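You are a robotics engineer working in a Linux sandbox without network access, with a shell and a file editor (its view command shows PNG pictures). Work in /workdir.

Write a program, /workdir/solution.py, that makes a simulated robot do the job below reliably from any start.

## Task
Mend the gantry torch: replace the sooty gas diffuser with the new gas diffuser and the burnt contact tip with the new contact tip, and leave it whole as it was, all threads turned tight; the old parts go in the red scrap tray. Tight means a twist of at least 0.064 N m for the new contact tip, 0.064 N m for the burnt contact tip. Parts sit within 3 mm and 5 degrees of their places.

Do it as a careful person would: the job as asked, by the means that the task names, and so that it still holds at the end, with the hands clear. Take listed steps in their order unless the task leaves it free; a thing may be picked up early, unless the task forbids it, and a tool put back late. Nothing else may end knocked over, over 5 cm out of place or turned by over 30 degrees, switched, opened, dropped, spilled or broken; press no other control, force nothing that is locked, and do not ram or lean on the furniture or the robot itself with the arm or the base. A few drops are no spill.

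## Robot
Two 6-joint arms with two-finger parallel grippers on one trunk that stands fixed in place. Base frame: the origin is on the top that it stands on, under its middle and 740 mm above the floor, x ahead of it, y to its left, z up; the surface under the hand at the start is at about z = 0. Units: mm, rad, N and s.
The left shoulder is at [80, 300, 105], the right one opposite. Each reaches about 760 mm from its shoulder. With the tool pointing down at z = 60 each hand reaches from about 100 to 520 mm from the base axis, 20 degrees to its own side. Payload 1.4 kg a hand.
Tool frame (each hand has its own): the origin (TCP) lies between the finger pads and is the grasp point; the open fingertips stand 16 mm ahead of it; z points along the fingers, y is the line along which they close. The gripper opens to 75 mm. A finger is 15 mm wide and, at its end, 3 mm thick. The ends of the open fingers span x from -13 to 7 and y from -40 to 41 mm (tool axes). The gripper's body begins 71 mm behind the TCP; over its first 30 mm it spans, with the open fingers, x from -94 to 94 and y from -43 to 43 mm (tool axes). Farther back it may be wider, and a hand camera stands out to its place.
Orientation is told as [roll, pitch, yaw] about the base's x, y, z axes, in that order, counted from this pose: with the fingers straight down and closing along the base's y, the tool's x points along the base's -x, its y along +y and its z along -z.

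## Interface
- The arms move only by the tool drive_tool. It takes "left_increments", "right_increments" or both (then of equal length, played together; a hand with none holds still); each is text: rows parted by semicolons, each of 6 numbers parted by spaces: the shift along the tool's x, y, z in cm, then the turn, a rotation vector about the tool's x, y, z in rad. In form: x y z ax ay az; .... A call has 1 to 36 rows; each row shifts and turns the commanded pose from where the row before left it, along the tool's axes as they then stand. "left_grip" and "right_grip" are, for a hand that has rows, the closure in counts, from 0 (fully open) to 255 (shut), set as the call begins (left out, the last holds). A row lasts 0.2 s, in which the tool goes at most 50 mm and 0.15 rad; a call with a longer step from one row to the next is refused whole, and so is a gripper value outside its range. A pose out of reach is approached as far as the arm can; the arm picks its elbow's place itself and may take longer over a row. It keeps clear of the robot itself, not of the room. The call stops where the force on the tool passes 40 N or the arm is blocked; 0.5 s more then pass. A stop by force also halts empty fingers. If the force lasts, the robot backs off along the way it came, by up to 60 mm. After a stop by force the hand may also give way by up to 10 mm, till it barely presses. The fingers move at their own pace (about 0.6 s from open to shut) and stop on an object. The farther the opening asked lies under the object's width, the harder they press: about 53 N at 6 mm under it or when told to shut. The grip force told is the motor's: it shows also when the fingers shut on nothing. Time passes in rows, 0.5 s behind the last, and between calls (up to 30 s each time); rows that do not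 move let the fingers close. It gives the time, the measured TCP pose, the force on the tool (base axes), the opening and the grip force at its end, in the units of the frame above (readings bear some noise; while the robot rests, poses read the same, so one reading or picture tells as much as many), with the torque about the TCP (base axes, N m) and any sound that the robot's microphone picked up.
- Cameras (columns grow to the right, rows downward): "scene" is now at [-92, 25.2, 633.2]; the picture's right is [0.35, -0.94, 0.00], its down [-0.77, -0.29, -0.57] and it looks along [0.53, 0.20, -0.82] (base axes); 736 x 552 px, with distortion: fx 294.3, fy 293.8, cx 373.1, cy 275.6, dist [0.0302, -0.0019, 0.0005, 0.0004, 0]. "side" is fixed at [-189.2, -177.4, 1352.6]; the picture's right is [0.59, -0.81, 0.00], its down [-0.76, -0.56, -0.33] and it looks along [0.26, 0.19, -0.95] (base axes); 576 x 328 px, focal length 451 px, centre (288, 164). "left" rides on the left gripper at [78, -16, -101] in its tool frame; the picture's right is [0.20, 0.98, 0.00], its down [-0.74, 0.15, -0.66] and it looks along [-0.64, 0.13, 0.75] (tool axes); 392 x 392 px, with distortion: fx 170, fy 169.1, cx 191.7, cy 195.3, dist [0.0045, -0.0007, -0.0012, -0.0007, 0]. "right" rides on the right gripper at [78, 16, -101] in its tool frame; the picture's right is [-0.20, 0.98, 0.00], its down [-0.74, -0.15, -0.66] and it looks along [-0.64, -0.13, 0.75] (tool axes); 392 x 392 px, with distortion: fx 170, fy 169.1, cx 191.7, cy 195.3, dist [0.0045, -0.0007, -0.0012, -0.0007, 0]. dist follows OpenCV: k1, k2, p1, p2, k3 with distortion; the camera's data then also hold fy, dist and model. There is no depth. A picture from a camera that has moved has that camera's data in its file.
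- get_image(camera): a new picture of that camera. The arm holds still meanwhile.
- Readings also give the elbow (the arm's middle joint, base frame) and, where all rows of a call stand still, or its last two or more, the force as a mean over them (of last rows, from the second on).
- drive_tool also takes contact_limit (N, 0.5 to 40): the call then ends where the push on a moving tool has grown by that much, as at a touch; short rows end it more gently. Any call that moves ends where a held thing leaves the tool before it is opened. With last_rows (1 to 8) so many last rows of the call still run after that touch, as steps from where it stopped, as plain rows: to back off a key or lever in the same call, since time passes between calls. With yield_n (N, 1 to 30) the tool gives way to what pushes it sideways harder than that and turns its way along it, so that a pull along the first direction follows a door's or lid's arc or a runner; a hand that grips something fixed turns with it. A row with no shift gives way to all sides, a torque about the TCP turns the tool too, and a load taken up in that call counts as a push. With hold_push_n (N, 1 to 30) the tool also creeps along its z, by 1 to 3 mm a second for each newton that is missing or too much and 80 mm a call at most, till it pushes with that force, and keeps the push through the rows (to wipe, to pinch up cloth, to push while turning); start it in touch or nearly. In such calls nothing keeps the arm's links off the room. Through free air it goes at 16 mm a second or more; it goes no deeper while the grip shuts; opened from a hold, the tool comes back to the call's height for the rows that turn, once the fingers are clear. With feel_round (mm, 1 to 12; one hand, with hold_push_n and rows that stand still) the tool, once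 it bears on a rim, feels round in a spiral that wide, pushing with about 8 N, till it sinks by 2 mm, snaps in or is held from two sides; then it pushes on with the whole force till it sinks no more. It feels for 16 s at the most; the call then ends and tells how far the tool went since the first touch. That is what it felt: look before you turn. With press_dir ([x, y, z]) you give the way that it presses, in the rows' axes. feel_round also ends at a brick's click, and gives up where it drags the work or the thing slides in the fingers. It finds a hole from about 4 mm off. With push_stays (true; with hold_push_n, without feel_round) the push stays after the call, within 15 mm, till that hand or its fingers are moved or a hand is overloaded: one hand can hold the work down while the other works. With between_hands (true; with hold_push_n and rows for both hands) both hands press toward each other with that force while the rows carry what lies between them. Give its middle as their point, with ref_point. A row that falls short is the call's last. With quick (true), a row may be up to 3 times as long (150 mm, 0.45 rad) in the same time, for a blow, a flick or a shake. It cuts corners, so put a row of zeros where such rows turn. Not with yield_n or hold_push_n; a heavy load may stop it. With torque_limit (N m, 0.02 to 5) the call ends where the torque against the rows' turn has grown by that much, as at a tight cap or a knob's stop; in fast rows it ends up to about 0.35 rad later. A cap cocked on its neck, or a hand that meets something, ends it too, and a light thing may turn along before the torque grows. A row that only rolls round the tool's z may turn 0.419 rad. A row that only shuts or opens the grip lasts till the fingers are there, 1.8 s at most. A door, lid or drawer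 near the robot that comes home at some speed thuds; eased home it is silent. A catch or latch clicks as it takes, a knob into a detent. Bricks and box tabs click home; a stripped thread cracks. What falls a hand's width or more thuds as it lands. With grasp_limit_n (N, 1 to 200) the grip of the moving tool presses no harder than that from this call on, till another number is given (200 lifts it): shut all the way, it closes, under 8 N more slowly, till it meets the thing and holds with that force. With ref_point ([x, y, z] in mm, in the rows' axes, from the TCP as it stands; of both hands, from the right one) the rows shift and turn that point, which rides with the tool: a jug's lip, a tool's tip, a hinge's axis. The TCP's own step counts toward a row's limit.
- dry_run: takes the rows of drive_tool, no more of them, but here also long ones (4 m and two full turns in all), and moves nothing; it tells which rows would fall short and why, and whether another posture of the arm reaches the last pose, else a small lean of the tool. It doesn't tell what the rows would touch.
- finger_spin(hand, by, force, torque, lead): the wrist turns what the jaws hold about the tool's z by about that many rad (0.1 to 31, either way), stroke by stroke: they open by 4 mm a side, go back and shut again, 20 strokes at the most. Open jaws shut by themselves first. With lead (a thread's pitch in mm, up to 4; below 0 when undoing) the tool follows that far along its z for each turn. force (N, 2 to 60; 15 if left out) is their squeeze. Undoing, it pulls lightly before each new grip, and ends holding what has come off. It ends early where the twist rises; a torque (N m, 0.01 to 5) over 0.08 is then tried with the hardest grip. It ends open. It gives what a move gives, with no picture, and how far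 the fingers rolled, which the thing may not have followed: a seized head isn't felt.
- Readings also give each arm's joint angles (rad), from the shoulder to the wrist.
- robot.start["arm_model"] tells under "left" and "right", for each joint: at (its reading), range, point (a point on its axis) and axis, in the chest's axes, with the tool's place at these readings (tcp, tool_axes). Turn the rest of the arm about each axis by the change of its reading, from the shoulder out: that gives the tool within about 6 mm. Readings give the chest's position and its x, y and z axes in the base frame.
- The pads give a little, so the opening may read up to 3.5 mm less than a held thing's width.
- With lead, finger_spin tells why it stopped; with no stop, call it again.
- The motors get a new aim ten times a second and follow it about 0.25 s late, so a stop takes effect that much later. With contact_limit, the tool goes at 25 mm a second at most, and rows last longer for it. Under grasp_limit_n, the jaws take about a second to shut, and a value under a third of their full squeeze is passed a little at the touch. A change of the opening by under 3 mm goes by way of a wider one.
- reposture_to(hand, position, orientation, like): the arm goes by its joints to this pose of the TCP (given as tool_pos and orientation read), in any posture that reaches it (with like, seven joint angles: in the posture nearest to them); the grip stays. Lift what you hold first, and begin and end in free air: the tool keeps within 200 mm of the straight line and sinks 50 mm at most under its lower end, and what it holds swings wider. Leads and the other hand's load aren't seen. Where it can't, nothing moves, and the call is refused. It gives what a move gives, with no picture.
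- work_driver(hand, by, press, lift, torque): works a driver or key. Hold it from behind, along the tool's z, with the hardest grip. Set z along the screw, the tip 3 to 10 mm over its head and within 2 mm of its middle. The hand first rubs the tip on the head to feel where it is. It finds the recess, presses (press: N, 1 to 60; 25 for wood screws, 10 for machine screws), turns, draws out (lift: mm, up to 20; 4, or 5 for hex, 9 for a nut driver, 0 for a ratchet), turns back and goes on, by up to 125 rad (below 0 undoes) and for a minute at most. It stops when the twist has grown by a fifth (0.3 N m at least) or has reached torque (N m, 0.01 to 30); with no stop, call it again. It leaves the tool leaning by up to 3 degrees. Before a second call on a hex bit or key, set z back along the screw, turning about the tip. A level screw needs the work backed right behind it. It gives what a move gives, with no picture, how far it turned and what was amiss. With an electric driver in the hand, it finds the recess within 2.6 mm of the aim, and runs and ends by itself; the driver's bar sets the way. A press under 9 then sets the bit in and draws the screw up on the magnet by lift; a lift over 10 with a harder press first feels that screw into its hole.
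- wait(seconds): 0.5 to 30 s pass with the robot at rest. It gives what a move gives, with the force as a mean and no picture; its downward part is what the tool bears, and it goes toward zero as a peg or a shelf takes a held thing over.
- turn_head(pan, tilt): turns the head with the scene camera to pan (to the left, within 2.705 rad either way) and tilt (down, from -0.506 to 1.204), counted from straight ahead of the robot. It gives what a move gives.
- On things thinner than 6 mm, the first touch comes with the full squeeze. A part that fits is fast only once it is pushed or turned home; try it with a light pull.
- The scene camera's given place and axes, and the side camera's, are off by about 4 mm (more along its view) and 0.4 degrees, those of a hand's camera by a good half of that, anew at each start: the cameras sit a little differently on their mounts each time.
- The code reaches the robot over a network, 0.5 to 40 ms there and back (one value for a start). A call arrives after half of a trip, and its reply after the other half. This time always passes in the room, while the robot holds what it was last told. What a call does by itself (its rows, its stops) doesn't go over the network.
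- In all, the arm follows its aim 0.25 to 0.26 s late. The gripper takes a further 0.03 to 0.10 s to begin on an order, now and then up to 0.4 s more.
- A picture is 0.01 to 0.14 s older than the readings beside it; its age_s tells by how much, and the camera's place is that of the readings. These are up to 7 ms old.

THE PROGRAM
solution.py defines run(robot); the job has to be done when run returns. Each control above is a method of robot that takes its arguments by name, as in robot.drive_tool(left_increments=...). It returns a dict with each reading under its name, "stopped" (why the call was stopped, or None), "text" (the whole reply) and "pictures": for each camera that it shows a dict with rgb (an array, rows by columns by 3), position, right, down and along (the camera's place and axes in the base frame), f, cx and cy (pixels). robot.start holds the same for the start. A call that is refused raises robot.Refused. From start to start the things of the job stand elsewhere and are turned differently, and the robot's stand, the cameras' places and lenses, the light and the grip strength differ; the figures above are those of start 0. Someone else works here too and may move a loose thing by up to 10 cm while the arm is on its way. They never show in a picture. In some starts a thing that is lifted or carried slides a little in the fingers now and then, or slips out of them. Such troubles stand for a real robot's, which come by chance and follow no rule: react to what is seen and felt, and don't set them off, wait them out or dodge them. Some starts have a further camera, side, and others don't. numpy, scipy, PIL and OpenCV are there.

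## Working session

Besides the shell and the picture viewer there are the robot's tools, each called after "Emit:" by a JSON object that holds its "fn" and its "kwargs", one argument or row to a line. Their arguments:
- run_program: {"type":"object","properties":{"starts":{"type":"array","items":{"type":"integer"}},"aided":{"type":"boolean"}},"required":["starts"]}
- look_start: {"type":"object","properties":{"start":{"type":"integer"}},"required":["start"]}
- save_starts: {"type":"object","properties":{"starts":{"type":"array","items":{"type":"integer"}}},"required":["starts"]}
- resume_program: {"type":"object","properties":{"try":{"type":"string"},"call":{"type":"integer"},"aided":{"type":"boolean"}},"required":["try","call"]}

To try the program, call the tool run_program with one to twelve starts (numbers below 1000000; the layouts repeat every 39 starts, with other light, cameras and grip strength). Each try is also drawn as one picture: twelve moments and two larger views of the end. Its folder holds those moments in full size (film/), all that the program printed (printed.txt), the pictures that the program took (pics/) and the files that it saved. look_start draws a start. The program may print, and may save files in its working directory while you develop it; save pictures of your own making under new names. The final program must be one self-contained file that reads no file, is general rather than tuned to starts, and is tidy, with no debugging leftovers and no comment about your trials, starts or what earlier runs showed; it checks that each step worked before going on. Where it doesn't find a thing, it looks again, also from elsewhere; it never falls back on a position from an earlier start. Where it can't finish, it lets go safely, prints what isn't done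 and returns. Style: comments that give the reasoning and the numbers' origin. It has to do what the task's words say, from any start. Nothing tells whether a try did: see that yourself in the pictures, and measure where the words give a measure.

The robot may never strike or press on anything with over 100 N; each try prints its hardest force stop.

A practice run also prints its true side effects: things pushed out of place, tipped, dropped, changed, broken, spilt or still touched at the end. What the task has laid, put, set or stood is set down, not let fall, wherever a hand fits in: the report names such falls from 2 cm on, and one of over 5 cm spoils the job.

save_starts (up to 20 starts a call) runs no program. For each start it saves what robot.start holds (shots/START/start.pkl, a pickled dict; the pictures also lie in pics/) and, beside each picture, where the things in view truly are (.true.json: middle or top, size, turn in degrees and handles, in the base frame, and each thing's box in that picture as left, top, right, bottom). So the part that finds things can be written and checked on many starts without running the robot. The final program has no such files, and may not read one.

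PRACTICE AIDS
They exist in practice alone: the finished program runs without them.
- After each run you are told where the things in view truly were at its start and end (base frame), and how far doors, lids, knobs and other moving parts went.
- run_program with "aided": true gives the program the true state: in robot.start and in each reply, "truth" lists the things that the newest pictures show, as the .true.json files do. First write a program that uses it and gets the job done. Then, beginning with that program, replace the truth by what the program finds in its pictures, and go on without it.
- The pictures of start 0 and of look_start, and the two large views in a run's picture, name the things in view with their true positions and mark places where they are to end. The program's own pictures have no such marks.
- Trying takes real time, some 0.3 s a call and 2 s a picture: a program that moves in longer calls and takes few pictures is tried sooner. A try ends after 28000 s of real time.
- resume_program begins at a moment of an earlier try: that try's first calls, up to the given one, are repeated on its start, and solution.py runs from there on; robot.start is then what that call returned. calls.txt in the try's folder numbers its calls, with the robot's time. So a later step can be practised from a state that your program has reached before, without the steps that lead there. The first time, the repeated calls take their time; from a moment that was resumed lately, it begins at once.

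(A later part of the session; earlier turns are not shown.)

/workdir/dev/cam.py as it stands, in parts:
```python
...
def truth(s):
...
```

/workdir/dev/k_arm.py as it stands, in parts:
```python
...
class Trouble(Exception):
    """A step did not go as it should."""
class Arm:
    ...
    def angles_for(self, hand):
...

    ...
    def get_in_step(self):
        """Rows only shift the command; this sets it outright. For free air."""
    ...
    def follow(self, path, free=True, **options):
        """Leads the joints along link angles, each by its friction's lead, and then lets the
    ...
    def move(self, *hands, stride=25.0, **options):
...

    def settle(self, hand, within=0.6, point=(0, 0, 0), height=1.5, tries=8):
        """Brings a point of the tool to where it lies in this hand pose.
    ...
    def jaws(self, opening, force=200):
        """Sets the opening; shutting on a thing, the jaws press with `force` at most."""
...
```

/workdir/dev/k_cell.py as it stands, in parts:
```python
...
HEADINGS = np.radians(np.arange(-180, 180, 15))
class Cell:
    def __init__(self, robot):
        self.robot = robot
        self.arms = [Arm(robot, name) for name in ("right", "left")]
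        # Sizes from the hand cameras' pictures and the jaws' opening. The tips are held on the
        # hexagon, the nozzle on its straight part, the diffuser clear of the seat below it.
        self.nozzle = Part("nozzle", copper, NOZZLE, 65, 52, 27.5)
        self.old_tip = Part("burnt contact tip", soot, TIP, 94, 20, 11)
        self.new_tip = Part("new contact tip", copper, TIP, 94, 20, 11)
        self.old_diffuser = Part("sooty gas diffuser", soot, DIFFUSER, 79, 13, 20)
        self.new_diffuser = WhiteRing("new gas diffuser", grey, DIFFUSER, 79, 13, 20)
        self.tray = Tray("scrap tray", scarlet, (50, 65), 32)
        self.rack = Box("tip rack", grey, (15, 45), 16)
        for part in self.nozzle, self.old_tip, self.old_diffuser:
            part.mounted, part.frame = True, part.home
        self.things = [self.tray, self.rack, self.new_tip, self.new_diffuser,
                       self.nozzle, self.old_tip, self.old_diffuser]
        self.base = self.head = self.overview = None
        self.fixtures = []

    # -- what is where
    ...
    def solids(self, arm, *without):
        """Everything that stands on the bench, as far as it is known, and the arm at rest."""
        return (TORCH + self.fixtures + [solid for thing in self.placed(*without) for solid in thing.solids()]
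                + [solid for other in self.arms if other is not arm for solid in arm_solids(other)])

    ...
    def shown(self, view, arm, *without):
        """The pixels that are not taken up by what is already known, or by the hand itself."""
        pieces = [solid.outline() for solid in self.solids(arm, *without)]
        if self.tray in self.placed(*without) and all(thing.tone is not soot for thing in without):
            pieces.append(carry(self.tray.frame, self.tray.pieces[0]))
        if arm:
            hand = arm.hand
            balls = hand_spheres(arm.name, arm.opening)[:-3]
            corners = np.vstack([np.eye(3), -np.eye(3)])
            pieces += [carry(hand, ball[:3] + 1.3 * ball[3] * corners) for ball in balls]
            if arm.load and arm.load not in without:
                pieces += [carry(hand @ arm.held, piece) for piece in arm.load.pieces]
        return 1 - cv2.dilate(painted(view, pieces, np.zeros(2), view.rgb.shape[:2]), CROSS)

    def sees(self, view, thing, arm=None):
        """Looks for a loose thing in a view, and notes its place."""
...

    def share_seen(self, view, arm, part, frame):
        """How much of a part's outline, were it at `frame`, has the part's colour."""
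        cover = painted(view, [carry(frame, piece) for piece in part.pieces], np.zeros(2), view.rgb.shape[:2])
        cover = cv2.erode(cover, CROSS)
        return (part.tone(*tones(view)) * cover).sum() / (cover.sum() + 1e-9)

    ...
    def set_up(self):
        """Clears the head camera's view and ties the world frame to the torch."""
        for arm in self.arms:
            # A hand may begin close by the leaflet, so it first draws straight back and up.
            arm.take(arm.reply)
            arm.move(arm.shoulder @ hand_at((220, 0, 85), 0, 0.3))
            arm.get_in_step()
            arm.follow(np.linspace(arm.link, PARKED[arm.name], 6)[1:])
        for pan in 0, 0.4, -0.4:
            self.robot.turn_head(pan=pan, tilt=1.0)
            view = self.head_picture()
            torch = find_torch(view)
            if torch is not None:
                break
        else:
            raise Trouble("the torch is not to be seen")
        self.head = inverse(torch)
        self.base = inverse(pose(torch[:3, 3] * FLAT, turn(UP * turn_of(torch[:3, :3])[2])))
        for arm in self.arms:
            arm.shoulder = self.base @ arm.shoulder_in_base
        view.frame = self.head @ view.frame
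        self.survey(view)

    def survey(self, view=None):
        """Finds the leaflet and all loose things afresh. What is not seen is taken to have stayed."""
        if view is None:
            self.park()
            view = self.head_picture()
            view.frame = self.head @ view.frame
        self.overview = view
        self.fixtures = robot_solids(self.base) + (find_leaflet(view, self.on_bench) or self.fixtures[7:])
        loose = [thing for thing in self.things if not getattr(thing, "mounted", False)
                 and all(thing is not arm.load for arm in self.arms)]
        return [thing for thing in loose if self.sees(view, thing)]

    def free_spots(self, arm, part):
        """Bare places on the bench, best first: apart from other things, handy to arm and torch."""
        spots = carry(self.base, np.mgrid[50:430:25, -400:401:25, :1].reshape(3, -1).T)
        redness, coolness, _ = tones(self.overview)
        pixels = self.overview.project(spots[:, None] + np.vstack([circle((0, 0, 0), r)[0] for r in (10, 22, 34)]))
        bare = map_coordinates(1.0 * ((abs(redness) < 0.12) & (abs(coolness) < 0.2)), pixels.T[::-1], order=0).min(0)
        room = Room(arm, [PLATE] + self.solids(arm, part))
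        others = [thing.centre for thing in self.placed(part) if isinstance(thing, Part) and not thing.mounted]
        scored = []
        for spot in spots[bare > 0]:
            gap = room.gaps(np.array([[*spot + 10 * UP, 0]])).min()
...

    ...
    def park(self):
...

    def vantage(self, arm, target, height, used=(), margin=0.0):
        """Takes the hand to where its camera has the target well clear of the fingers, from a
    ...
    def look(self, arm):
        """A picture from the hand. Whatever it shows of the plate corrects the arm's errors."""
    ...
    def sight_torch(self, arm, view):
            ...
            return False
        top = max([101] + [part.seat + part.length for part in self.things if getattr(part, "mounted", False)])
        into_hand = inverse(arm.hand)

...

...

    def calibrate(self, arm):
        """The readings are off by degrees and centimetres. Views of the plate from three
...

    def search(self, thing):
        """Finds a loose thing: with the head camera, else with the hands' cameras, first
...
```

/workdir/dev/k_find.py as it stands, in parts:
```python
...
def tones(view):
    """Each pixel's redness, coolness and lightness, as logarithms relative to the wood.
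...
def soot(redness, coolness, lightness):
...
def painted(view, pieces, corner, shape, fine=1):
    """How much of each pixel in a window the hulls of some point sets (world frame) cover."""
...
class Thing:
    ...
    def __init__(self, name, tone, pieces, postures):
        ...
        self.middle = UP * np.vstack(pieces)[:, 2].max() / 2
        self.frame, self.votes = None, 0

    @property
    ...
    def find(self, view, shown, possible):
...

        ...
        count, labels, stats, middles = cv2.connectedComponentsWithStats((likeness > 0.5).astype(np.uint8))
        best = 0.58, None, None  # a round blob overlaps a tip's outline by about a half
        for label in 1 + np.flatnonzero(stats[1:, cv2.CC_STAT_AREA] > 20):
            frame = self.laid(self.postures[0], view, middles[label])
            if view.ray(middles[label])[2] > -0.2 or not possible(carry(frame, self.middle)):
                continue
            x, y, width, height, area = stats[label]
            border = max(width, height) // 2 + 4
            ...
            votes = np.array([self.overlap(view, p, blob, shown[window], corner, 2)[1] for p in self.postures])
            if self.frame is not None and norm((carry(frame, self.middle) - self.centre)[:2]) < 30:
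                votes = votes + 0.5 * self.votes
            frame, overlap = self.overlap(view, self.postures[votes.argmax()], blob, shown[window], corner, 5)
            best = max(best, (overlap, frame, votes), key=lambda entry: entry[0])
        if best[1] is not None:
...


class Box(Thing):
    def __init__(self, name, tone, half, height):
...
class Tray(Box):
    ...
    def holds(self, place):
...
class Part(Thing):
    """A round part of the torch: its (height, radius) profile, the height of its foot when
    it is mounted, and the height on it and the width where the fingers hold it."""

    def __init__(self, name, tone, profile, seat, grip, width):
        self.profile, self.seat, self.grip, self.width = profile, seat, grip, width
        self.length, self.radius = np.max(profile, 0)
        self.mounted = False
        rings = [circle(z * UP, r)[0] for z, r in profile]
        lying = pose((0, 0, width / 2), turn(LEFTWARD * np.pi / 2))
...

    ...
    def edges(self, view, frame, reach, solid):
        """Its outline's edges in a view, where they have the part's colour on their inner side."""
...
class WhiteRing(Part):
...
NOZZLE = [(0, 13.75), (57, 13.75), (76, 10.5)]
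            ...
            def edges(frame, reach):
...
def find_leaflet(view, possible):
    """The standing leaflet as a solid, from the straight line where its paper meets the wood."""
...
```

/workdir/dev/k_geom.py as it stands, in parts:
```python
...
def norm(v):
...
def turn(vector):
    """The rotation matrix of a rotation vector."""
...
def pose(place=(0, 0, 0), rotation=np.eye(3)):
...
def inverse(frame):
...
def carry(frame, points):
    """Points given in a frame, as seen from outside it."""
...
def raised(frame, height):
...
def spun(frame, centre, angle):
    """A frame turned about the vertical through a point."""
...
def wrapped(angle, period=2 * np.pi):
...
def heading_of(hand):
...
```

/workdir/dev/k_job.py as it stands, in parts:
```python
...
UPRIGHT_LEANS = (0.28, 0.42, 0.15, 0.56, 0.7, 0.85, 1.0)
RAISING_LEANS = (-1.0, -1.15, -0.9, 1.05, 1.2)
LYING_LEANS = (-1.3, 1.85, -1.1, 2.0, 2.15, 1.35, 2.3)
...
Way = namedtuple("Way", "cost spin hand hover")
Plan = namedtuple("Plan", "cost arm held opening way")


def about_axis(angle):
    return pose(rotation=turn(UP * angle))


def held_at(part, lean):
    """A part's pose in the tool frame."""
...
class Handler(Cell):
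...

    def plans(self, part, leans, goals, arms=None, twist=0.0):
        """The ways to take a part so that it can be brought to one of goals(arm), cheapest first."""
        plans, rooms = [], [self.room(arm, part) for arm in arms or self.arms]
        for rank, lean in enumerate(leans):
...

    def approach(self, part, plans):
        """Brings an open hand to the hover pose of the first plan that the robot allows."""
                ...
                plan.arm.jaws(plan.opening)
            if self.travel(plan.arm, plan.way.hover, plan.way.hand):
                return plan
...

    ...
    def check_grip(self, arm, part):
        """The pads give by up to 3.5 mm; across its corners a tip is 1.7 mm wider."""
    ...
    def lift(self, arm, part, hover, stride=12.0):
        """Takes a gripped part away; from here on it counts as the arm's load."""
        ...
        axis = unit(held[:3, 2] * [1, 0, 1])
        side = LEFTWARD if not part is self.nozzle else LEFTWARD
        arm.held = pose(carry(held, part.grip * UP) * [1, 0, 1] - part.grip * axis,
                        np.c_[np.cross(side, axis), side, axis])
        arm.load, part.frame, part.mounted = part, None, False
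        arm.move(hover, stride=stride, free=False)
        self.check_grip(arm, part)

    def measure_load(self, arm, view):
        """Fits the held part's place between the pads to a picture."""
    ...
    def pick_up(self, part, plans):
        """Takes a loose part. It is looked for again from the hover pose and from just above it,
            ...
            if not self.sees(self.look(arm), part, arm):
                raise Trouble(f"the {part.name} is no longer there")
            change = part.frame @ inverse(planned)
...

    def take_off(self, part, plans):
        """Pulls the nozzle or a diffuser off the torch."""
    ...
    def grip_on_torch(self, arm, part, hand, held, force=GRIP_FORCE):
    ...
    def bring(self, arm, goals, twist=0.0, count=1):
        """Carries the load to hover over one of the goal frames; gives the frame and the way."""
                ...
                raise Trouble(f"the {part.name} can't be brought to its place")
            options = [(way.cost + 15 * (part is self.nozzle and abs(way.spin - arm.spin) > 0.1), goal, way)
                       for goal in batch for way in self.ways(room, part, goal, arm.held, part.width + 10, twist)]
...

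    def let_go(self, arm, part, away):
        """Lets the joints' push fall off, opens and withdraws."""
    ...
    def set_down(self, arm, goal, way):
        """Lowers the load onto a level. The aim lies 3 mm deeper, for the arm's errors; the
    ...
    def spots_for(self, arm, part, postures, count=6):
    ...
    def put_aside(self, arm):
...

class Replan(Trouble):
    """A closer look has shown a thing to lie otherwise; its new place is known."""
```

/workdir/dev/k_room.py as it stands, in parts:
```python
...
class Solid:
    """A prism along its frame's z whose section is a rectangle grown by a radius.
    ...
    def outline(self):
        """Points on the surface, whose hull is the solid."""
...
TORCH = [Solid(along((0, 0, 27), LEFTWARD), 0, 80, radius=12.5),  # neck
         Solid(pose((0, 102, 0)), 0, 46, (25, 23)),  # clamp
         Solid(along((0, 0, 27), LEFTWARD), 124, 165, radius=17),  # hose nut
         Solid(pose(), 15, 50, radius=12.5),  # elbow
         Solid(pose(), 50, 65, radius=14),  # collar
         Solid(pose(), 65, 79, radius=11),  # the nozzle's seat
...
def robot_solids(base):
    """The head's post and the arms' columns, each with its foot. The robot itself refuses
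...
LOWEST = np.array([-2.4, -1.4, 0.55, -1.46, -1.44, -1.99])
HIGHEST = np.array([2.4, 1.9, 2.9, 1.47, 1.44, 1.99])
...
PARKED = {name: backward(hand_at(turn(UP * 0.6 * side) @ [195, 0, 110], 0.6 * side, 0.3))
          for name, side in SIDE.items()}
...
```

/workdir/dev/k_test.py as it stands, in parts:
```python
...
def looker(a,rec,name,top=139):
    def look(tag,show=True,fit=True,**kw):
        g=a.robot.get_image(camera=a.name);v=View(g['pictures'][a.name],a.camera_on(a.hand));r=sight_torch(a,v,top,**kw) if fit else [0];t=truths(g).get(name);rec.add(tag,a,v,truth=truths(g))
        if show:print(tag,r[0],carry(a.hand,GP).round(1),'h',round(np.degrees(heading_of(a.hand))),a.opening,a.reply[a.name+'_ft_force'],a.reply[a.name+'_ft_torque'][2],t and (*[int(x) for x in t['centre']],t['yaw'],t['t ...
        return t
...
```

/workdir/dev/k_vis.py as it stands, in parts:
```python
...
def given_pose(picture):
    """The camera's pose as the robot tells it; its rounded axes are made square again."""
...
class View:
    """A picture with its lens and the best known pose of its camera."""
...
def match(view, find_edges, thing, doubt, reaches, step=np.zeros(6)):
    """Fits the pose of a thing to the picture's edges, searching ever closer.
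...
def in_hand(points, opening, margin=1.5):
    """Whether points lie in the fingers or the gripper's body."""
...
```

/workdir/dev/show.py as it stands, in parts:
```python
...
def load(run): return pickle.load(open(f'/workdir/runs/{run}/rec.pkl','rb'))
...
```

```bash
cd /workdir/dev; python3 - <<'E'
s=open('k_find.py').read()
s=s.replace("        self.frame, self.votes = None, 0\n","        self.frame, self.votes, self.mounted = None, 0, False\n        self.refuted = []  # places where it seemed to be, but a close look showed nothing\n").replace("        self.mounted = False\n","")
s=s.replace('''            if view.ray(middles[label])[2] > -0.2 or not possible(carry(frame, self.middle)):
                continue
''','''            place = carry(frame, self.middle)
            if view.ray(middles[label])[2] > -0.2 or not possible(place):
                continue
''').replace('''            if self.frame is not None and norm((carry(frame, self.middle) - self.centre)[:2]) < 30:
                votes = votes + 0.5 * self.votes
            frame, overlap = self.overlap(view, self.postures[votes.argmax()], blob, shown[window], corner, 5)
''','''            stayed = self.frame is not None and norm((place - self.centre)[:2]) < 30
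            votes = votes + 0.5 * stayed * self.votes
            frame, overlap = self.overlap(view, self.postures[votes.argmax()], blob, shown[window], corner, 5)
            overlap += 0.08 * stayed - 0.3 * any(norm((place - wrong)[:2]) < 20 for wrong in self.refuted)
''').replace("best = 0.58, None, None","best = 0.62, None, None")
open('k_find.py','w').write(s)

s=open('k_cell.py').read()
s=s.replace('getattr(thing, "mounted", False)','thing.mounted').replace('getattr(part, "mounted", False)','part.mounted').replace("if isinstance(thing, Part) and not thing.mounted]","if isinstance(thing, Part) and not thing.mounted]")
s=s.replace("def share_seen(self, view, arm, part, frame)","def share_seen(self, view, part, frame)")
s=s.replace("self.fixtures = robot_solids(self.base) + (find_leaflet(view, self.on_bench) or self.fixtures[7:])","self.leaflet = find_leaflet(view, self.on_bench) or self.leaflet").replace("        self.fixtures = []\n","        self.fixtures, self.leaflet = [], []\n").replace("return (TORCH + self.fixtures + [","return (TORCH + self.fixtures + self.leaflet + [").replace("        for arm in self.arms:\n            arm.shoulder = self.base","        self.fixtures = TORCH + robot_solids(self.base)\n        for arm in self.arms:\n            arm.shoulder = self.base").replace("(TORCH + self.fixtures","(self.fixtures")
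a=s.index('    def search(')
s=s[:a]+'''    def search(self, thing, maybe_mounted=False):
        """Finds a loose thing: with the head camera, else with the hands' cameras, first
        round the torch, which hides what stands behind it, then all over the bench."""
        if thing in self.survey():
            return
        grid = carry(self.base, [(x, y, 0) for y in (-150, 150, -380, 380) for x in (330, 130)])
        for target, count in [(np.zeros(3), 2), *((place, 1) for place in grid)]:
            for arm in sorted(self.arms, key=lambda arm: norm(arm.shoulder[:3, 3] - target))[:count]:
                used = []
                while len(used) < count and not arm.load and self.vantage(arm, target, 175, used, 5):
                    used.append(heading_of(arm.hand))
                    view = self.look(arm)
                    if maybe_mounted and count > 1 and self.share_seen(view, thing, raised(thing.home, 3)) > 0.6:
                        thing.mounted, thing.frame = True, raised(thing.home, thing.play)
                    if thing.mounted or self.sees(view, thing, arm):
                        return self.park()
                self.park()
        raise Trouble(f"the {thing.name} is not to be found")
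'''
s=s.replace('Part("nozzle", copper, NOZZLE, 65, 52, 27.5)','Part("nozzle", copper, NOZZLE, 65, 52, 27.5, 10)').replace('TIP, 94, 20, 11)','TIP, 94, 20, 11, 4)').replace('DIFFUSER, 79, 13, 20)','DIFFUSER, 79, 13, 20, 0)')
open('k_cell.py','w').write(s)
s=open('k_find.py').read()
s=s.replace("def __init__(self, name, tone, profile, seat, grip, width):\n        self.profile, self.seat, self.grip, self.width = profile, seat, grip, width","def __init__(self, name, tone, profile, seat, grip, width, play):\n        self.profile, self.seat, self.grip, self.width, self.play = profile, seat, grip, width, play")
s=s.replace('''the height of its foot when
    it is mounted, and the height on it and the width where the fingers hold it."""''','''the height of its foot when
    it is home, the height on it and the width where the fingers hold it, and how far above
    home it rests before it is screwed or pressed on."""''')
open('k_find.py','w').write(s)

s=open('k_job.py').read()
s=s.replace('Plan = namedtuple("Plan", "cost arm held opening way")','Plan = namedtuple("Plan", "cost arm held opening way arc", defaults=[()])')
s=s.replace("plan.way.hover, plan.way.hand):","plan.way.hover, plan.way.hand, *plan.arc):")
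s=s.replace('''        side = LEFTWARD if not part is self.nozzle else LEFTWARD
''','').replace("np.c_[np.cross(side, axis), side, axis])","np.c_[np.cross(LEFTWARD, axis), LEFTWARD, axis])")
s=s.replace("        arm.load, part.frame, part.mounted = part, None, False\n","        arm.load, part.frame, part.mounted = part, None, False\n        self.taken_from = heading_of(arm.hand)\n")
s=s.replace("abs(way.spin - arm.spin) > 0.1","abs(wrapped(way.spin - self.taken_from)) > 0.15")
s=s.replace('''                raise Trouble(f"the {part.name} is no longer there")''','''                part.refuted.append(part.centre)
                part.frame = None
                raise Trouble(f"the {part.name} is no longer there")''')
s=s.replace('''

class Replan(Trouble):
    """A closer look has shown a thing to lie otherwise; its new place is known."""
''','''
    def stages(self, arm, part, leans, goals, twist):
        """Frames on open bench from which a part can go straight to its goal, best first."""
        now, scored = part.frame, []
        for frame in self.spots_for(arm, part, part.postures[:1] if part.standing else part.postures[1::3], 2):
            part.frame = frame
            scored += [(plan.cost, frame) for plan in self.plans(part, leans[:2], goals, twist)[:1]]
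        part.frame = now
        return [frame for _, frame in sorted(scored, key=lambda entry: entry[0])]

    def fetch(self, part, goals, upright=True, twist=0.0):
        """Gets a loose part into a hand that can bring it to one of goals(arm). Where no grip
        suits both places, the part is first laid out on open bench."""
        for _ in range(5):
            self.park()
            level = UPRIGHT_LEANS if part.standing else LYING_LEANS
            leans = RAISING_LEANS if upright and not part.standing else level
            try:
                plans = self.plans(part, leans, goals, twist)
                if plans:
                    return self.pick_up(part, plans)
                stages = {arm: self.stages(arm, part, leans, goals, twist) for arm in self.arms}
                arm = self.pick_up(part, self.plans(part, level, stages.get))
                self.set_down(arm, *self.bring(arm, stages[arm]))
            except Replan:
                self.rise()
        raise Trouble(f"no good grip on the {part.name} is found")

    def rise(self):
        """Takes any hand that is down among things straight up."""
        for arm in self.arms:
            if abs(arm.link - PARKED[arm.name]).max() > 0.06 or not arm.in_step:
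                hand, room = arm.hand, self.room(arm)
                over_torch = norm(hand[:2, 3]) < 40
                top = (215 if arm.load is self.nozzle else 175) if over_torch else 95
                for height in np.arange(top - hand[2, 3], 5, -15):
                    link = arm.angles_for(raised(hand, height))
                    if link is not None and (link > LOWEST - 0.04).all() and (link < HIGHEST + 0.04).all():
                        arm.move(raised(hand, height), stride=12.0, free=False)
                        break
                if not arm.in_step:
                    arm.get_in_step()
''').replace("hand, room = arm.hand, self.room(arm)\n                over","hand = arm.hand\n                over")
s=s.replace("def about_axis(",'class Replan(Trouble):\n    """A closer look has shown a thing to lie otherwise; its new place is known."""\n\n\ndef about_axis(')
s=s.replace("def plans(self, part, leans, goals, arms=None, twist=0.0)","def plans(self, part, leans, goals, twist=0.0)").replace("for arm in arms or self.arms]","for arm in self.arms]")
open('k_job.py','w').write(s)
E
cat > k_steps.py <<'E'
from k_job import *

# ---------------------------------------------------------------------------
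# The job
# ---------------------------------------------------------------------------

HOLDER_TOP = 101.0
PITCH = 1.0  # mm; a right-hand thread of four turns
FIRST_TWIST = -np.radians(45)
# Places to try for an opening, in steps along and across the hand's heading. The camera
# measures a held part well across its line of sight, less well along it.
HOPS = [(0, 0), (1, 0), (-1, 0), (0, 0), (2, 0), (-2, 0), (0, 1), (0, -1),
        (1, 1), (-1, -1), (1, -1), (-1, 1), (3, 0), (-3, 0)]
HOP = 1.7  # mm; the chamfers catch a tip or diffuser from about 1.4 mm off
# Squeezed with 22 N, the hexagon slips round in the pads at a reading near 0.3 N m, which
# spares the thread. The joints' friction reads 0.11 N m at most, so a reading of 0.2 N m is
# a true twist of 0.09 N m or more, against the 0.064 N m that are asked.
TIGHTENING_FORCE, TIGHT_READING = 22, 0.2


class Job(Handler):
    # -- threads

    def turning_plans(self, part, way_round, goals=None):
        """Plans whose arc turns the tip by two flats, or by one where there is no room for that."""
        plans, opening = [], part.width + 17
        for rank, lean in enumerate((0.28, 0.42, 0.18)):
            held = held_at(part, lean)
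            for arm in self.arms:
                room = self.room(arm, part)
                ways = {way.spin: way for way in self.ways(room, part, part.frame, held, opening)}
                stranded = goals and not any(self.ways(room, part, goal, held, opening) for goal in goals(arm))
                for first, steps in np.ndindex(len(HEADINGS), 9):
                    arc = [ways.get(HEADINGS[(first + way_round * i) % len(HEADINGS)]) for i in range(steps + 1)]
                    if steps in (4, 8) and all(arc):
                        cost = np.mean([way.cost for way in arc]) + 3 * rank + 25 * (steps == 4) + 60 * bool(stranded)
                        plans.append(Plan(cost, arm, held, opening, arc[0], [way.hand for way in arc]))
        return sorted(plans, key=lambda plan: plan.cost)

    def holds_fast(self, arm):
        """A light pull: a thread keeps the hand within a millimetre, else it rises by 4 to 8."""
        arm.follow([arm.link], free=False)
        before = arm.hand
        arm.move(raised(before, 8), stride=4.0, free=False)
        self.rose = arm.hand[2, 3] - before[2, 3]
        return self.rose < 2.8

    def swing_back(self, plan, arc):
        plan.arm.jaws(plan.opening)
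        plan.arm.move(*arc[::-1], stride=35.0)

    def unscrew(self, part, goals):
        """Turns the tip out stroke by stroke, and ends holding it."""
        plan = self.approach(part, self.turning_plans(part, 1, goals))
        arm, planned = plan.arm, part.frame[2, 3]
        gain = PITCH * (len(plan.arc) - 1) / len(HEADINGS)
        for stroke in range(int(8 * PITCH / gain)):
            arc = [raised(hand, part.frame[2, 3] - planned) for hand in plan.arc]
            if stroke % 4 == 0:
                self.look(arm)
            self.grip_on_torch(arm, part, arc[0], plan.held)
            arm.move(*[raised(hand, gain) for hand in arc[1:]], stride=35.0, free=False)
            part.frame = raised(part.frame, min(gain, part.seat + part.play - part.frame[2, 3]))
            if part.frame[2, 3] > part.seat + 2.5:
                held = inverse(arm.hand) @ part.frame
                if not self.holds_fast(arm):
                    part.frame = arm.hand @ held
                    self.lift(arm, part, raised(arc[-1], 45))
                    return arm
            arm.follow([arm.link], free=False)
            self.swing_back(plan, arc[:-1])
        raise Trouble(f"the {part.name} does not come out")

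    def tighten(self, part):
        """Turns the tip in until two strokes in a row meet the twist of its seat."""
        plan = self.approach(part, self.turning_plans(part, -1))
        arm, planned, felt = plan.arm, part.frame[2, 3], 0
        gain = PITCH * (len(plan.arc) - 1) / len(HEADINGS)
        for stroke in range(int(8 * PITCH / gain)):
            arc = [raised(hand, part.frame[2, 3] - planned) for hand in plan.arc]
            if stroke % 4 == 0:
                self.look(arm)
            self.grip_on_torch(arm, part, arc[0], plan.held, TIGHTENING_FORCE)
            self.twists = []
            # The twist shows for some 20 degrees before the hexagon slips; it is read every 15.
            for step in range(1, len(arc)):
                arm.move(raised(arc[step], -1.5), stride=35.0, free=False)
                twist = arm.reply[arm.name + "_ft_torque"][2]
                self.twists.append(twist)
                if twist > TIGHT_READING:
                    break
            felt = felt + 1 if twist > TIGHT_READING else 0
            part.frame = raised(part.frame, max(-gain, part.seat - part.frame[2, 3]))
            if felt == 2:
                arm.jaws(plan.opening)
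                arm.move(raised(arm.hand, 45), stride=12.0)
                return arm
            self.swing_back(plan, arc[:step])
        raise Trouble(f"the {part.name} does not get tight")

    # -- putting parts on

    def foot_height(self, arm):
        return (arm.hand @ arm.held)[2, 3]

    def tries(self, arm, entry, depth, hop, twist=0.0):
        """Brings the load over the torch and lowers it at one place after another, aiming
        `depth` below the height `entry` at which it may catch. Yields each time, with the
        hand's pose for its foot at height 0."""
        part = arm.load
        _, way = self.bring(arm, [part.home], twist)
        self.measure_load(arm, self.look(arm))
        clear = max(entry, *(other.seat + other.length for other in self.things if other.mounted), HOLDER_TOP) + 5
        for count, offset in enumerate(HOPS):
            hand = about_axis(way.spin) @ pose((*hop * np.array(offset), 0)) @ inverse(arm.held)
            if count == 0:
                arm.move(raised(hand, clear), stride=10.0)
                self.look(arm)
            for height in sorted({clear if count == 0 else 0, entry + 4} - {0}, reverse=True):
                arm.settle(raised(hand, height), 0.5, arm.held[:3, 3], height=1.2)
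            arm.move(raised(hand, entry - depth), stride=3.0, free=False)
            self.check_grip(arm, part)
            yield hand
            arm.move(raised(arm.hand, entry + 5 - self.foot_height(arm)), stride=4.0, free=False)
        raise Trouble(f"the {part.name} does not go on")

    def leave_mounted(self, arm):
        part = arm.load
        part.mounted, part.frame = True, raised(part.home, part.play)
        self.let_go(arm, part, 55 * UP)

    def slide_on(self, arm, entry, hop):
        """Slides the diffuser or the nozzle down the torch until it rests."""
        part = arm.load
        rest = part.seat + part.play
        for hand in self.tries(arm, entry, 8, hop):
            if self.foot_height(arm) < entry - 3.5:
                arm.move(raised(hand, rest - 3), stride=4.0, free=False)
                if self.foot_height(arm) < rest + 5:
                    return self.leave_mounted(arm)

    def start_thread(self, arm):
        """Sets the tip into the holder and turns it, until a pull shows that the thread has it."""
        for hand in self.tries(arm, HOLDER_TOP, 7, HOP, FIRST_TWIST):
            arm.move(*[about_axis(FIRST_TWIST * i / 3) @ raised(hand, HOLDER_TOP - 7) for i in (1, 2, 3)], free=False)
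            if self.holds_fast(arm):
                return self.leave_mounted(arm)

    def press_home(self, part):
        """Takes a fresh, centred grip and presses the nozzle over its O-rings. The joints give,
        so the aim goes ever deeper, till the nozzle has gone down."""
        plan = self.approach(part, self.plans(part, (0.15, 0.28, 0.42), lambda arm: [part.home]))
        arm, hand = plan.arm, plan.way.hand
        self.look(arm)
        self.grip_on_torch(arm, part, hand, plan.held, 40)
        start = arm.hand[2, 3]
        for depth in range(12, 45, 5):
            arm.move(raised(hand, -depth), stride=4.0, free=False)
            if "snap" in arm.reply["text"] or start - arm.hand[2, 3] > part.frame[2, 3] - part.seat - 1:
                break
        self.let_go(arm, part, 55 * UP)
        return arm

    # -- the steps; each takes up from wherever an earlier go at it ended

    def locate(self, part):
        """Brings the knowledge of the bench up to date, and finds the part if it is lost."""
        if part.frame is None:
            self.search(part, self.lost_over_torch)
        else:
            self.survey()

    def check_on_torch(self, arm, part, expected):
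        share = self.share_seen(self.look(arm), part, part.frame if expected else part.home)
        self.share = share
        if (share > 0.5) != expected:
            part.mounted, part.frame = False, None
            raise Trouble(f"the {part.name} is {'not' if expected else 'still'} on the torch")

    def take_nozzle_off(self):
        part = self.nozzle
        self.locate(part)
        if part.mounted:
            plans = self.plans(part, UPRIGHT_LEANS[:4], lambda arm: self.spots_for(arm, part, [pose()]))
            self.put_aside(self.take_off(part, plans))
            self.search(part)

    def tray_spots(self, part, postures):
        return [self.tray.frame @ pose((x, y, Tray.FLOOR) - carry(posture, part.middle) * FLAT) @ posture
                for y in (-30, 30, 0) for x in (0,) for posture in postures]

    def scrap(self, part):
        self.locate(part)
        if self.tray.frame is None:
            self.search(self.tray)
        if not part.mounted and self.tray.holds(part.centre):
            return
        postures = part.postures[:1] if part.standing else part.postures[1::6]

        def goals(arm):
            return self.tray_spots(part, postures)

        if not part.mounted:
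            arm = self.fetch(part, goals, upright=False)
        elif part is self.old_tip:
            arm = self.unscrew(part, goals)
        else:
            arm = self.take_off(part, self.plans(part, UPRIGHT_LEANS[:4], goals))
        for _ in range(4):
            goal, way = self.bring(arm, goals(arm), count=len(goals(arm)))
            expected = self.tray.frame
            if not self.sees(self.look(arm), self.tray, arm):
                self.search(self.tray)
            elif norm((self.tray.frame - expected)[:3, 3]) < 8:
                break
        else:
            raise Trouble("the scrap tray is not where it seemed")
        self.set_down(arm, goal, way)
        self.check_scrapped(arm, part)

    def check_scrapped(self, arm, part):
        view = self.look(arm)
        floor = painted(view, [Solid(pose(part.frame[:3, 3]), 0, 10, radius=40).outline()], np.zeros(2), view.rgb.shape[:2])
        size = painted(view, [carry(part.frame, piece) for piece in part.pieces], np.zeros(2), view.rgb.shape[:2]).sum()
        self.share = (soot(*tones(view)) * floor * self.shown(view, arm, part)).sum() / size
        if self.share < 0.2:
            part.frame = None
            raise Trouble(f"the {part.name} is not seen in the tray")

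    def fit_diffuser(self):
        part = self.new_diffuser
        self.locate(part)
        if not part.mounted:
            arm = self.fetch(part, lambda arm: [part.home])
            self.slide_on(arm, HOLDER_TOP, HOP)
            self.check_on_torch(arm, part, True)

    def fit_tip(self):
        part = self.new_tip
        self.locate(part)
        if not part.mounted:
            self.start_thread(self.fetch(part, lambda arm: [part.home], twist=FIRST_TWIST))
            self.park()
        self.check_on_torch(self.tighten(part), part, True)

    def fit_nozzle(self):
        part = self.nozzle
        self.locate(part)
        if not part.mounted:
            self.slide_on(self.fetch(part, lambda arm: [part.home]), self.new_diffuser.seat + 20, 1.5 * HOP)
            self.park()
        arm = self.press_home(part)
        view = self.look(arm)
        into_hand = inverse(arm.hand)
        doubt = np.diag(np.array([0.7, 0.7, 6, 0.03, 0.03, 1e-4]) ** 2)
        step, _, agreeing = match(view, lambda frame, reach: part.edges(
            view, frame, reach, lambda p: in_hand(carry(into_hand, p), arm.opening)), raised(part.home, 3), doubt, (8, 6, 4, 3))
        self.fitted = step, agreeing
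        part.frame = raised(part.home, max(3 + step[2], 0))
        if agreeing < 30:
            self.check_on_torch(arm, part, True)
        if part.frame[2, 3] > part.seat + 2.5:
            raise Trouble("the nozzle is not home")

    def recover(self):
        """After trouble: whatever is still held is set down, and the arms are parked."""
        for arm in self.arms:
            near_torch = norm(arm.hand[:2, 3]) < 40
            if abs(arm.link - PARKED[arm.name]).max() > 0.06:
                self.lost_over_torch = near_torch
            if arm.load and not -3.5 < arm.opening - arm.load.width < 2.5:
                arm.load = None
            if not arm.load and arm.opening < 40 and (near_torch or arm.hand[2, 3] < 60):
                arm.jaws(arm.opening + 14)
        self.rise()
        for arm in self.arms:
            if arm.load:
                self.put_aside(arm)
        self.park()

    def prepare(self):
        if self.base is None:
            self.set_up()
        for arm in self.arms:
            if not arm.calibrated:
                self.calibrate(arm)
        for thing in self.tray, self.new_tip, self.new_diffuser:
            if thing.frame is None:
                self.search(thing)

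    def run(self):
        self.lost_over_torch = False
        steps = [("find the torch, the tray and the new parts", self.prepare),
                 ("take the nozzle off", self.take_nozzle_off),
                 ("put the burnt contact tip in the scrap tray", lambda: self.scrap(self.old_tip)),
                 ("put the sooty gas diffuser in the scrap tray", lambda: self.scrap(self.old_diffuser)),
                 ("fit the new gas diffuser", self.fit_diffuser),
                 ("screw the new contact tip in tight", self.fit_tip),
                 ("put the nozzle back on", self.fit_nozzle)]
        for index, (name, step) in enumerate(steps):
            for attempt in range(5):
                try:
                    if attempt:
                        self.recover()
                    step()
                    break
                except Trouble as trouble:
                    print(f"{name}: {trouble}")
            else:
                print("Not done:", "; ".join(name for name, _ in steps[index:]))
                return self.recover()
        self.park()
        print("The torch is mended.")
E
cat > t7.py <<'E'
# offline planning on all layouts, from the true places
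from k_steps import *
from cam import start,truth
import sys,time
np.set_printoptions(precision=1,suppress=True,linewidth=170)
def make(s):
    class R:start=start(s)
    t=truth(s);j=Job(R);N=np.array(t['long copper nozzle']['centre'])*FLAT;j.base=pose(-N);j.fixtures=TORCH+robot_solids(j.base)
    for a in j.arms:a.shoulder=j.base@a.shoulder_in_base;a.link=PARKED[a.name].copy();a.errors*=0
    L=t['leaflet'];r=turn(UP*np.radians(L['yaw']+90));f=pose(np.array(L['centre'])*FLAT-N-96.5*r[:,0],r@turn(LEFTWARD*.35))
    j.leaflet=[Solid(f@pose(80*AHEAD),-10,288,(80,210),6)];j.tray.frame=pose((-10,300,0));j.rack.frame=pose((30,-220,0))
    for p,n in((j.new_tip,'new contact tip'),(j.new_diffuser,'new gas diffuser')):
        c=np.array(t[n]['centre'])-N
        if t[n]['tilt']:
            d={1:-10,4:214,8:-7}[s];p.frame=spun(p.postures[1],np.zeros(3),np.radians(d));p.frame[:2,3]+=(c-p.centre)[:2]
        else:p.frame=pose(c*FLAT+UP*(8 if c[2]>25 else 0))
    v=View(R.start['pictures']['scene'],j.base@given_pose(R.start['pictures']['scene']));v.rgb[:]=(170,132,98);j.overview=v
    return j
def d(pl):
    if not pl:return 'NONE'
    p=pl[0];ax=p.held[:3,2];return '%s%d/%.2f/%d%s'%(p.arm.name[0],np.degrees(p.way.spin),np.arctan2(-ax[0],-ax[2]),p.cost,'x%d'%len(p.arc) if len(p.arc) else '')
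if __name__=='__main__':
  for s in map(int,sys.argv[1:]):
    t0=time.time();j=make(s);o=[]
    p=j.nozzle;pl=j.plans(p,UPRIGHT_LEANS[:4],lambda a:j.spots_for(a,p,[pose()]));o.append(d(pl));p.frame=next(j.spots_for(pl[0].arm,p,[pose()]));p.mounted=False;o.append(p.frame[:2,3].astype(int))
    p=j.old_tip;o.append(d(j.turning_plans(p,1,lambda a:j.tray_spots(p,[pose()]))));p.frame=None;p.mounted=False
    p=j.old_diffuser;o.append(d(j.plans(p,UPRIGHT_LEANS[:4],lambda a:j.tray_spots(p,[pose()]))));p.frame=None;p.mounted=False
    for p,tw in((j.new_diffuser,0),(j.new_tip,FIRST_TWIST),(j.nozzle,0)):
        g=lambda a:[p.home];le=UPRIGHT_LEANS if p.standing else RAISING_LEANS;pl=j.plans(p,le,g,tw);o.append('|'+d(pl))
        if not pl:
            st={a:j.stages(a,p,le,g,tw) for a in j.arms};o.append('stage '+d(j.plans(p,UPRIGHT_LEANS if p.standing else LYING_LEANS,st.get)))
        p.frame=raised(p.home,p.play);p.mounted=True
        if p is j.new_tip:o.append(d(j.turning_plans(p,-1)))
    o.append(d(j.plans(p,(.15,.28,.42),lambda a:[p.home])))
    print(s,*o,'%ds'%(time.time()-t0),flush=True)
E
export OMP_NUM_THREADS=1 OPENBLAS_NUM_THREADS=1; python3 t7.py $(seq 0 19) > /tmp/a.txt 2>&1 & python3 t7.py $(seq 20 38) > /tmp/b.txt 2>&1; wait; cat /tmp/a.txt /tmp/b.txt
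```

```text
0 l-59/0.28/2 [-130  -60] l-105/0.28/7x9 l-45/0.28/13 |r0/0.28/12 |l-45/0.28/8 l14/0.28/1x9 |l-59/0.28/2 l-45/0.28/8 11s
1 r75/0.28/2 [-105  115] r-14/0.28/7x9 l-59/0.28/12 |r-59/0.28/30 |NONE stage NONE r105/0.28/1x9 |r75/0.28/2 r45/0.28/8 14s
2 r59/0.28/2 [-130   65] l-119/0.42/11x9 l-59/0.28/12 |l-105/0.28/12 |r14/0.28/27 r105/0.28/1x9 |r59/0.28/2 r45/0.28/8 12s
3 r59/0.28/2 [-130   65] l-119/0.42/11x9 l-59/0.28/12 |r14/0.28/12 |r29/0.28/8 r105/0.28/1x9 |r59/0.28/2 r45/0.28/8 12s
4 r59/0.28/2 [-130  165] r-29/0.28/7x9 r29/0.28/12 |r-75/0.28/13 |NONE stage NONE r90/0.28/1x9 |r59/0.28/2 r29/0.28/8 16s
5 r45/0.28/2 [ 95 -10] r0/0.28/7x9 r29/0.28/12 |r75/0.28/12 |r-45/0.28/31 r119/0.28/1x9 |r45/0.28/2 r29/0.42/12 12s
6 r0/0.28/2 [ 145 -135] r-29/0.28/7x9 r29/0.28/12 |r75/0.28/12 |r14/0.28/8 r90/0.28/1x9 |r0/0.28/2 r29/0.28/8 9s
7 r59/0.28/2 [-130   65] l-119/0.42/11x9 l-59/0.28/12 |r29/0.28/12 |r0/0.28/9 r105/0.28/1x9 |r59/0.28/2 r45/0.28/8 12s
8 l-59/0.28/2 [-130  -35] l-119/0.28/7x9 l-59/0.28/13 |r0/0.28/12 |NONE stage NONE r119/0.42/5x9 |l-59/0.28/2 r59/0.42/12 15s
9 r59/0.28/2 [-130   65] l-119/0.42/11x9 l-59/0.28/12 |l-90/0.28/12 |r59/0.28/9 r105/0.28/1x9 |r59/0.28/2 r45/0.28/8 11s
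10 r59/0.28/2 [-130   65] l-119/0.42/11x9 l-59/0.28/12 |l-29/0.28/12 |r45/0.28/8 r105/0.28/1x9 |r59/0.28/2 r45/0.28/8 11s
11 l-90/0.28/3 [-130 -135] l-119/0.28/7x9 l-59/0.28/13 |r75/0.28/12 |l-119/0.28/10 l0/0.28/1x9 |l-90/0.28/3 l-59/0.28/8 10s
12 r75/0.28/2 [-105  165] r-14/0.28/7x9 r45/0.28/12 |r29/0.28/12 |r-90/0.28/9 r105/0.28/1x9 |r75/0.28/2 r45/0.28/8 7s
13 r45/0.28/2 [-130  -60] l-119/0.42/11x9 l-59/0.28/12 |l-59/0.28/12 |r29/0.28/8 r105/0.28/1x9 |r45/0.28/2 r45/0.28/8 9s
14 r59/0.28/2 [-130   65] l-119/0.42/11x9 l-59/0.28/12 |r-14/0.28/12 |l-90/0.28/9 r105/0.28/1x9 |r59/0.28/2 r45/0.28/8 9s
15 r45/0.28/2 [ -30 -110] l-119/0.42/11x9 l-59/0.28/12 |l-75/0.28/12 |r-59/0.28/12 r105/0.28/1x9 |r45/0.28/2 r45/0.28/8 10s
16 r75/0.28/2 [-105  165] r-14/0.28/7x9 r45/0.28/12 |r-29/0.28/13 |r0/0.28/18 r105/0.28/1x9 |r75/0.28/2 r45/0.28/8 10s
17 r59/0.28/2 [-130   90] r-14/0.42/11x9 l-59/0.28/13 |r-14/0.28/12 |r14/0.28/9 r105/0.28/1x9 |r59/0.28/2 r45/0.28/8 11s
18 r29/0.28/2 [  95 -110] r-14/0.42/11x9 l-59/0.28/13 |r75/0.28/12 |r59/0.28/8 r105/0.28/1x9 |r29/0.28/2 r45/0.28/8 11s
19 r59/0.28/2 [-130   65] l-119/0.42/11x9 l-59/0.28/12 |r0/0.28/12 |r45/0.28/8 r105/0.28/1x9 |r59/0.28/2 r45/0.28/8 12s
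20 r59/0.28/2 [-130  140] r-29/0.28/7x9 r29/0.28/12 |r0/0.28/12 |r90/0.28/9 r90/0.28/1x9 |r59/0.28/2 r29/0.28/8 10s
21 l-59/0.28/2 [-105  -85] l-119/0.28/7x9 l-59/0.28/13 |r75/0.28/12 |r29/0.28/8 r119/0.42/5x9 |l-59/0.28/2 r59/0.42/12 11s
22 l-45/0.28/2 [95 90] l-105/0.28/7x9 l-45/0.28/13 |l-75/0.28/12 |l-90/0.28/8 l14/0.28/1x9 |l-45/0.28/2 l-45/0.28/8 12s
23 l-45/0.28/2 [  20 -110] l-105/0.28/7x9 l-45/0.28/12 |l-90/0.28/12 |r0/0.28/13 l14/0.28/1x9 |l-45/0.28/2 l-45/0.28/8 11s
24 r29/0.28/2 [ 120 -185] l-119/0.42/11x9 l-59/0.28/12 |r45/0.28/12 |l-75/0.28/9 r105/0.28/1x9 |r29/0.28/2 r45/0.28/8 12s
25 r59/0.28/2 [-130  140] r-29/0.28/7x9 r29/0.28/12 |r29/0.28/12 |r14/0.28/8 r90/0.28/1x9 |r59/0.28/2 r29/0.28/8 11s
26 r59/0.28/2 [-130   65] l-119/0.42/11x9 l-59/0.28/12 |r14/0.28/12 |r29/0.28/8 r105/0.28/1x9 |r59/0.28/2 r45/0.28/8 12s
27 r59/0.28/2 [-130   65] l-119/0.42/11x9 l-59/0.28/12 |r14/0.28/12 |r0/0.28/9 r105/0.28/1x9 |r59/0.28/2 r45/0.28/8 11s
28 r29/0.28/2 [  70 -110] r-29/0.28/7x9 r29/0.28/12 |r-14/0.28/12 |r0/0.28/9 r90/0.28/1x9 |r29/0.28/2 r29/0.28/8 9s
29 l-29/0.28/2 [ 95 190] l-105/0.28/7x9 l-45/0.28/13 |l-59/0.28/12 |l-59/0.28/8 l14/0.28/1x9 |l-29/0.28/2 l-45/0.28/8 11s
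30 r59/0.28/2 [-130  140] r-29/0.28/7x9 r29/0.28/12 |r-14/0.28/12 |r0/0.28/9 r90/0.28/1x9 |r59/0.28/2 r29/0.28/8 10s
31 l-75/0.28/2 [-155  -85] l-105/0.28/7x9 l-45/0.28/13 |r-14/0.28/14 |l-59/0.28/8 l14/0.28/1x9 |l-75/0.28/2 l-45/0.28/8 9s
32 r59/0.42/7 [ 120 -160] l-119/0.42/11x9 l-59/0.28/12 |r-14/0.28/12 |r75/0.28/8 r105/0.28/1x9 |r59/0.42/7 r45/0.28/8 9s
33 l-45/0.42/17 [-105  115] l-135/0.28/7x9 l-75/0.28/18 |l-90/0.28/12 |l-135/0.28/9 r119/0.28/1x9 |l-119/0.42/18 r59/0.28/8 11s
34 r59/0.28/2 [-130   65] l-119/0.42/11x9 l-59/0.28/12 |r29/0.28/12 |l-45/0.28/9 r105/0.28/1x9 |r59/0.28/2 r45/0.28/8 7s
35 r59/0.28/2 [-130  140] r-29/0.28/7x9 r29/0.28/12 |r14/0.28/12 |r14/0.85/67 r90/0.28/1x9 |r59/0.28/2 r29/0.28/8 7s
36 r45/0.28/4 [ 120 -160] l-119/0.42/11x9 l-59/0.28/12 |l-75/0.28/12 |r0/0.28/9 r105/0.28/1x9 |r45/0.28/4 r45/0.28/8 8s
37 r59/0.28/2 [-130   65] l-119/0.42/11x9 l-59/0.28/12 |l-45/0.28/12 |r45/0.28/9 r105/0.28/1x9 |r59/0.28/2 r45/0.28/8 8s
38 l-59/0.28/2 [  20 -110] l-119/0.28/7x9 l-59/0.28/13 |l-45/0.28/64 |r105/0.28/13 l0/0.28/1x9 |l-59/0.28/2 l-59/0.28/8 11s
```

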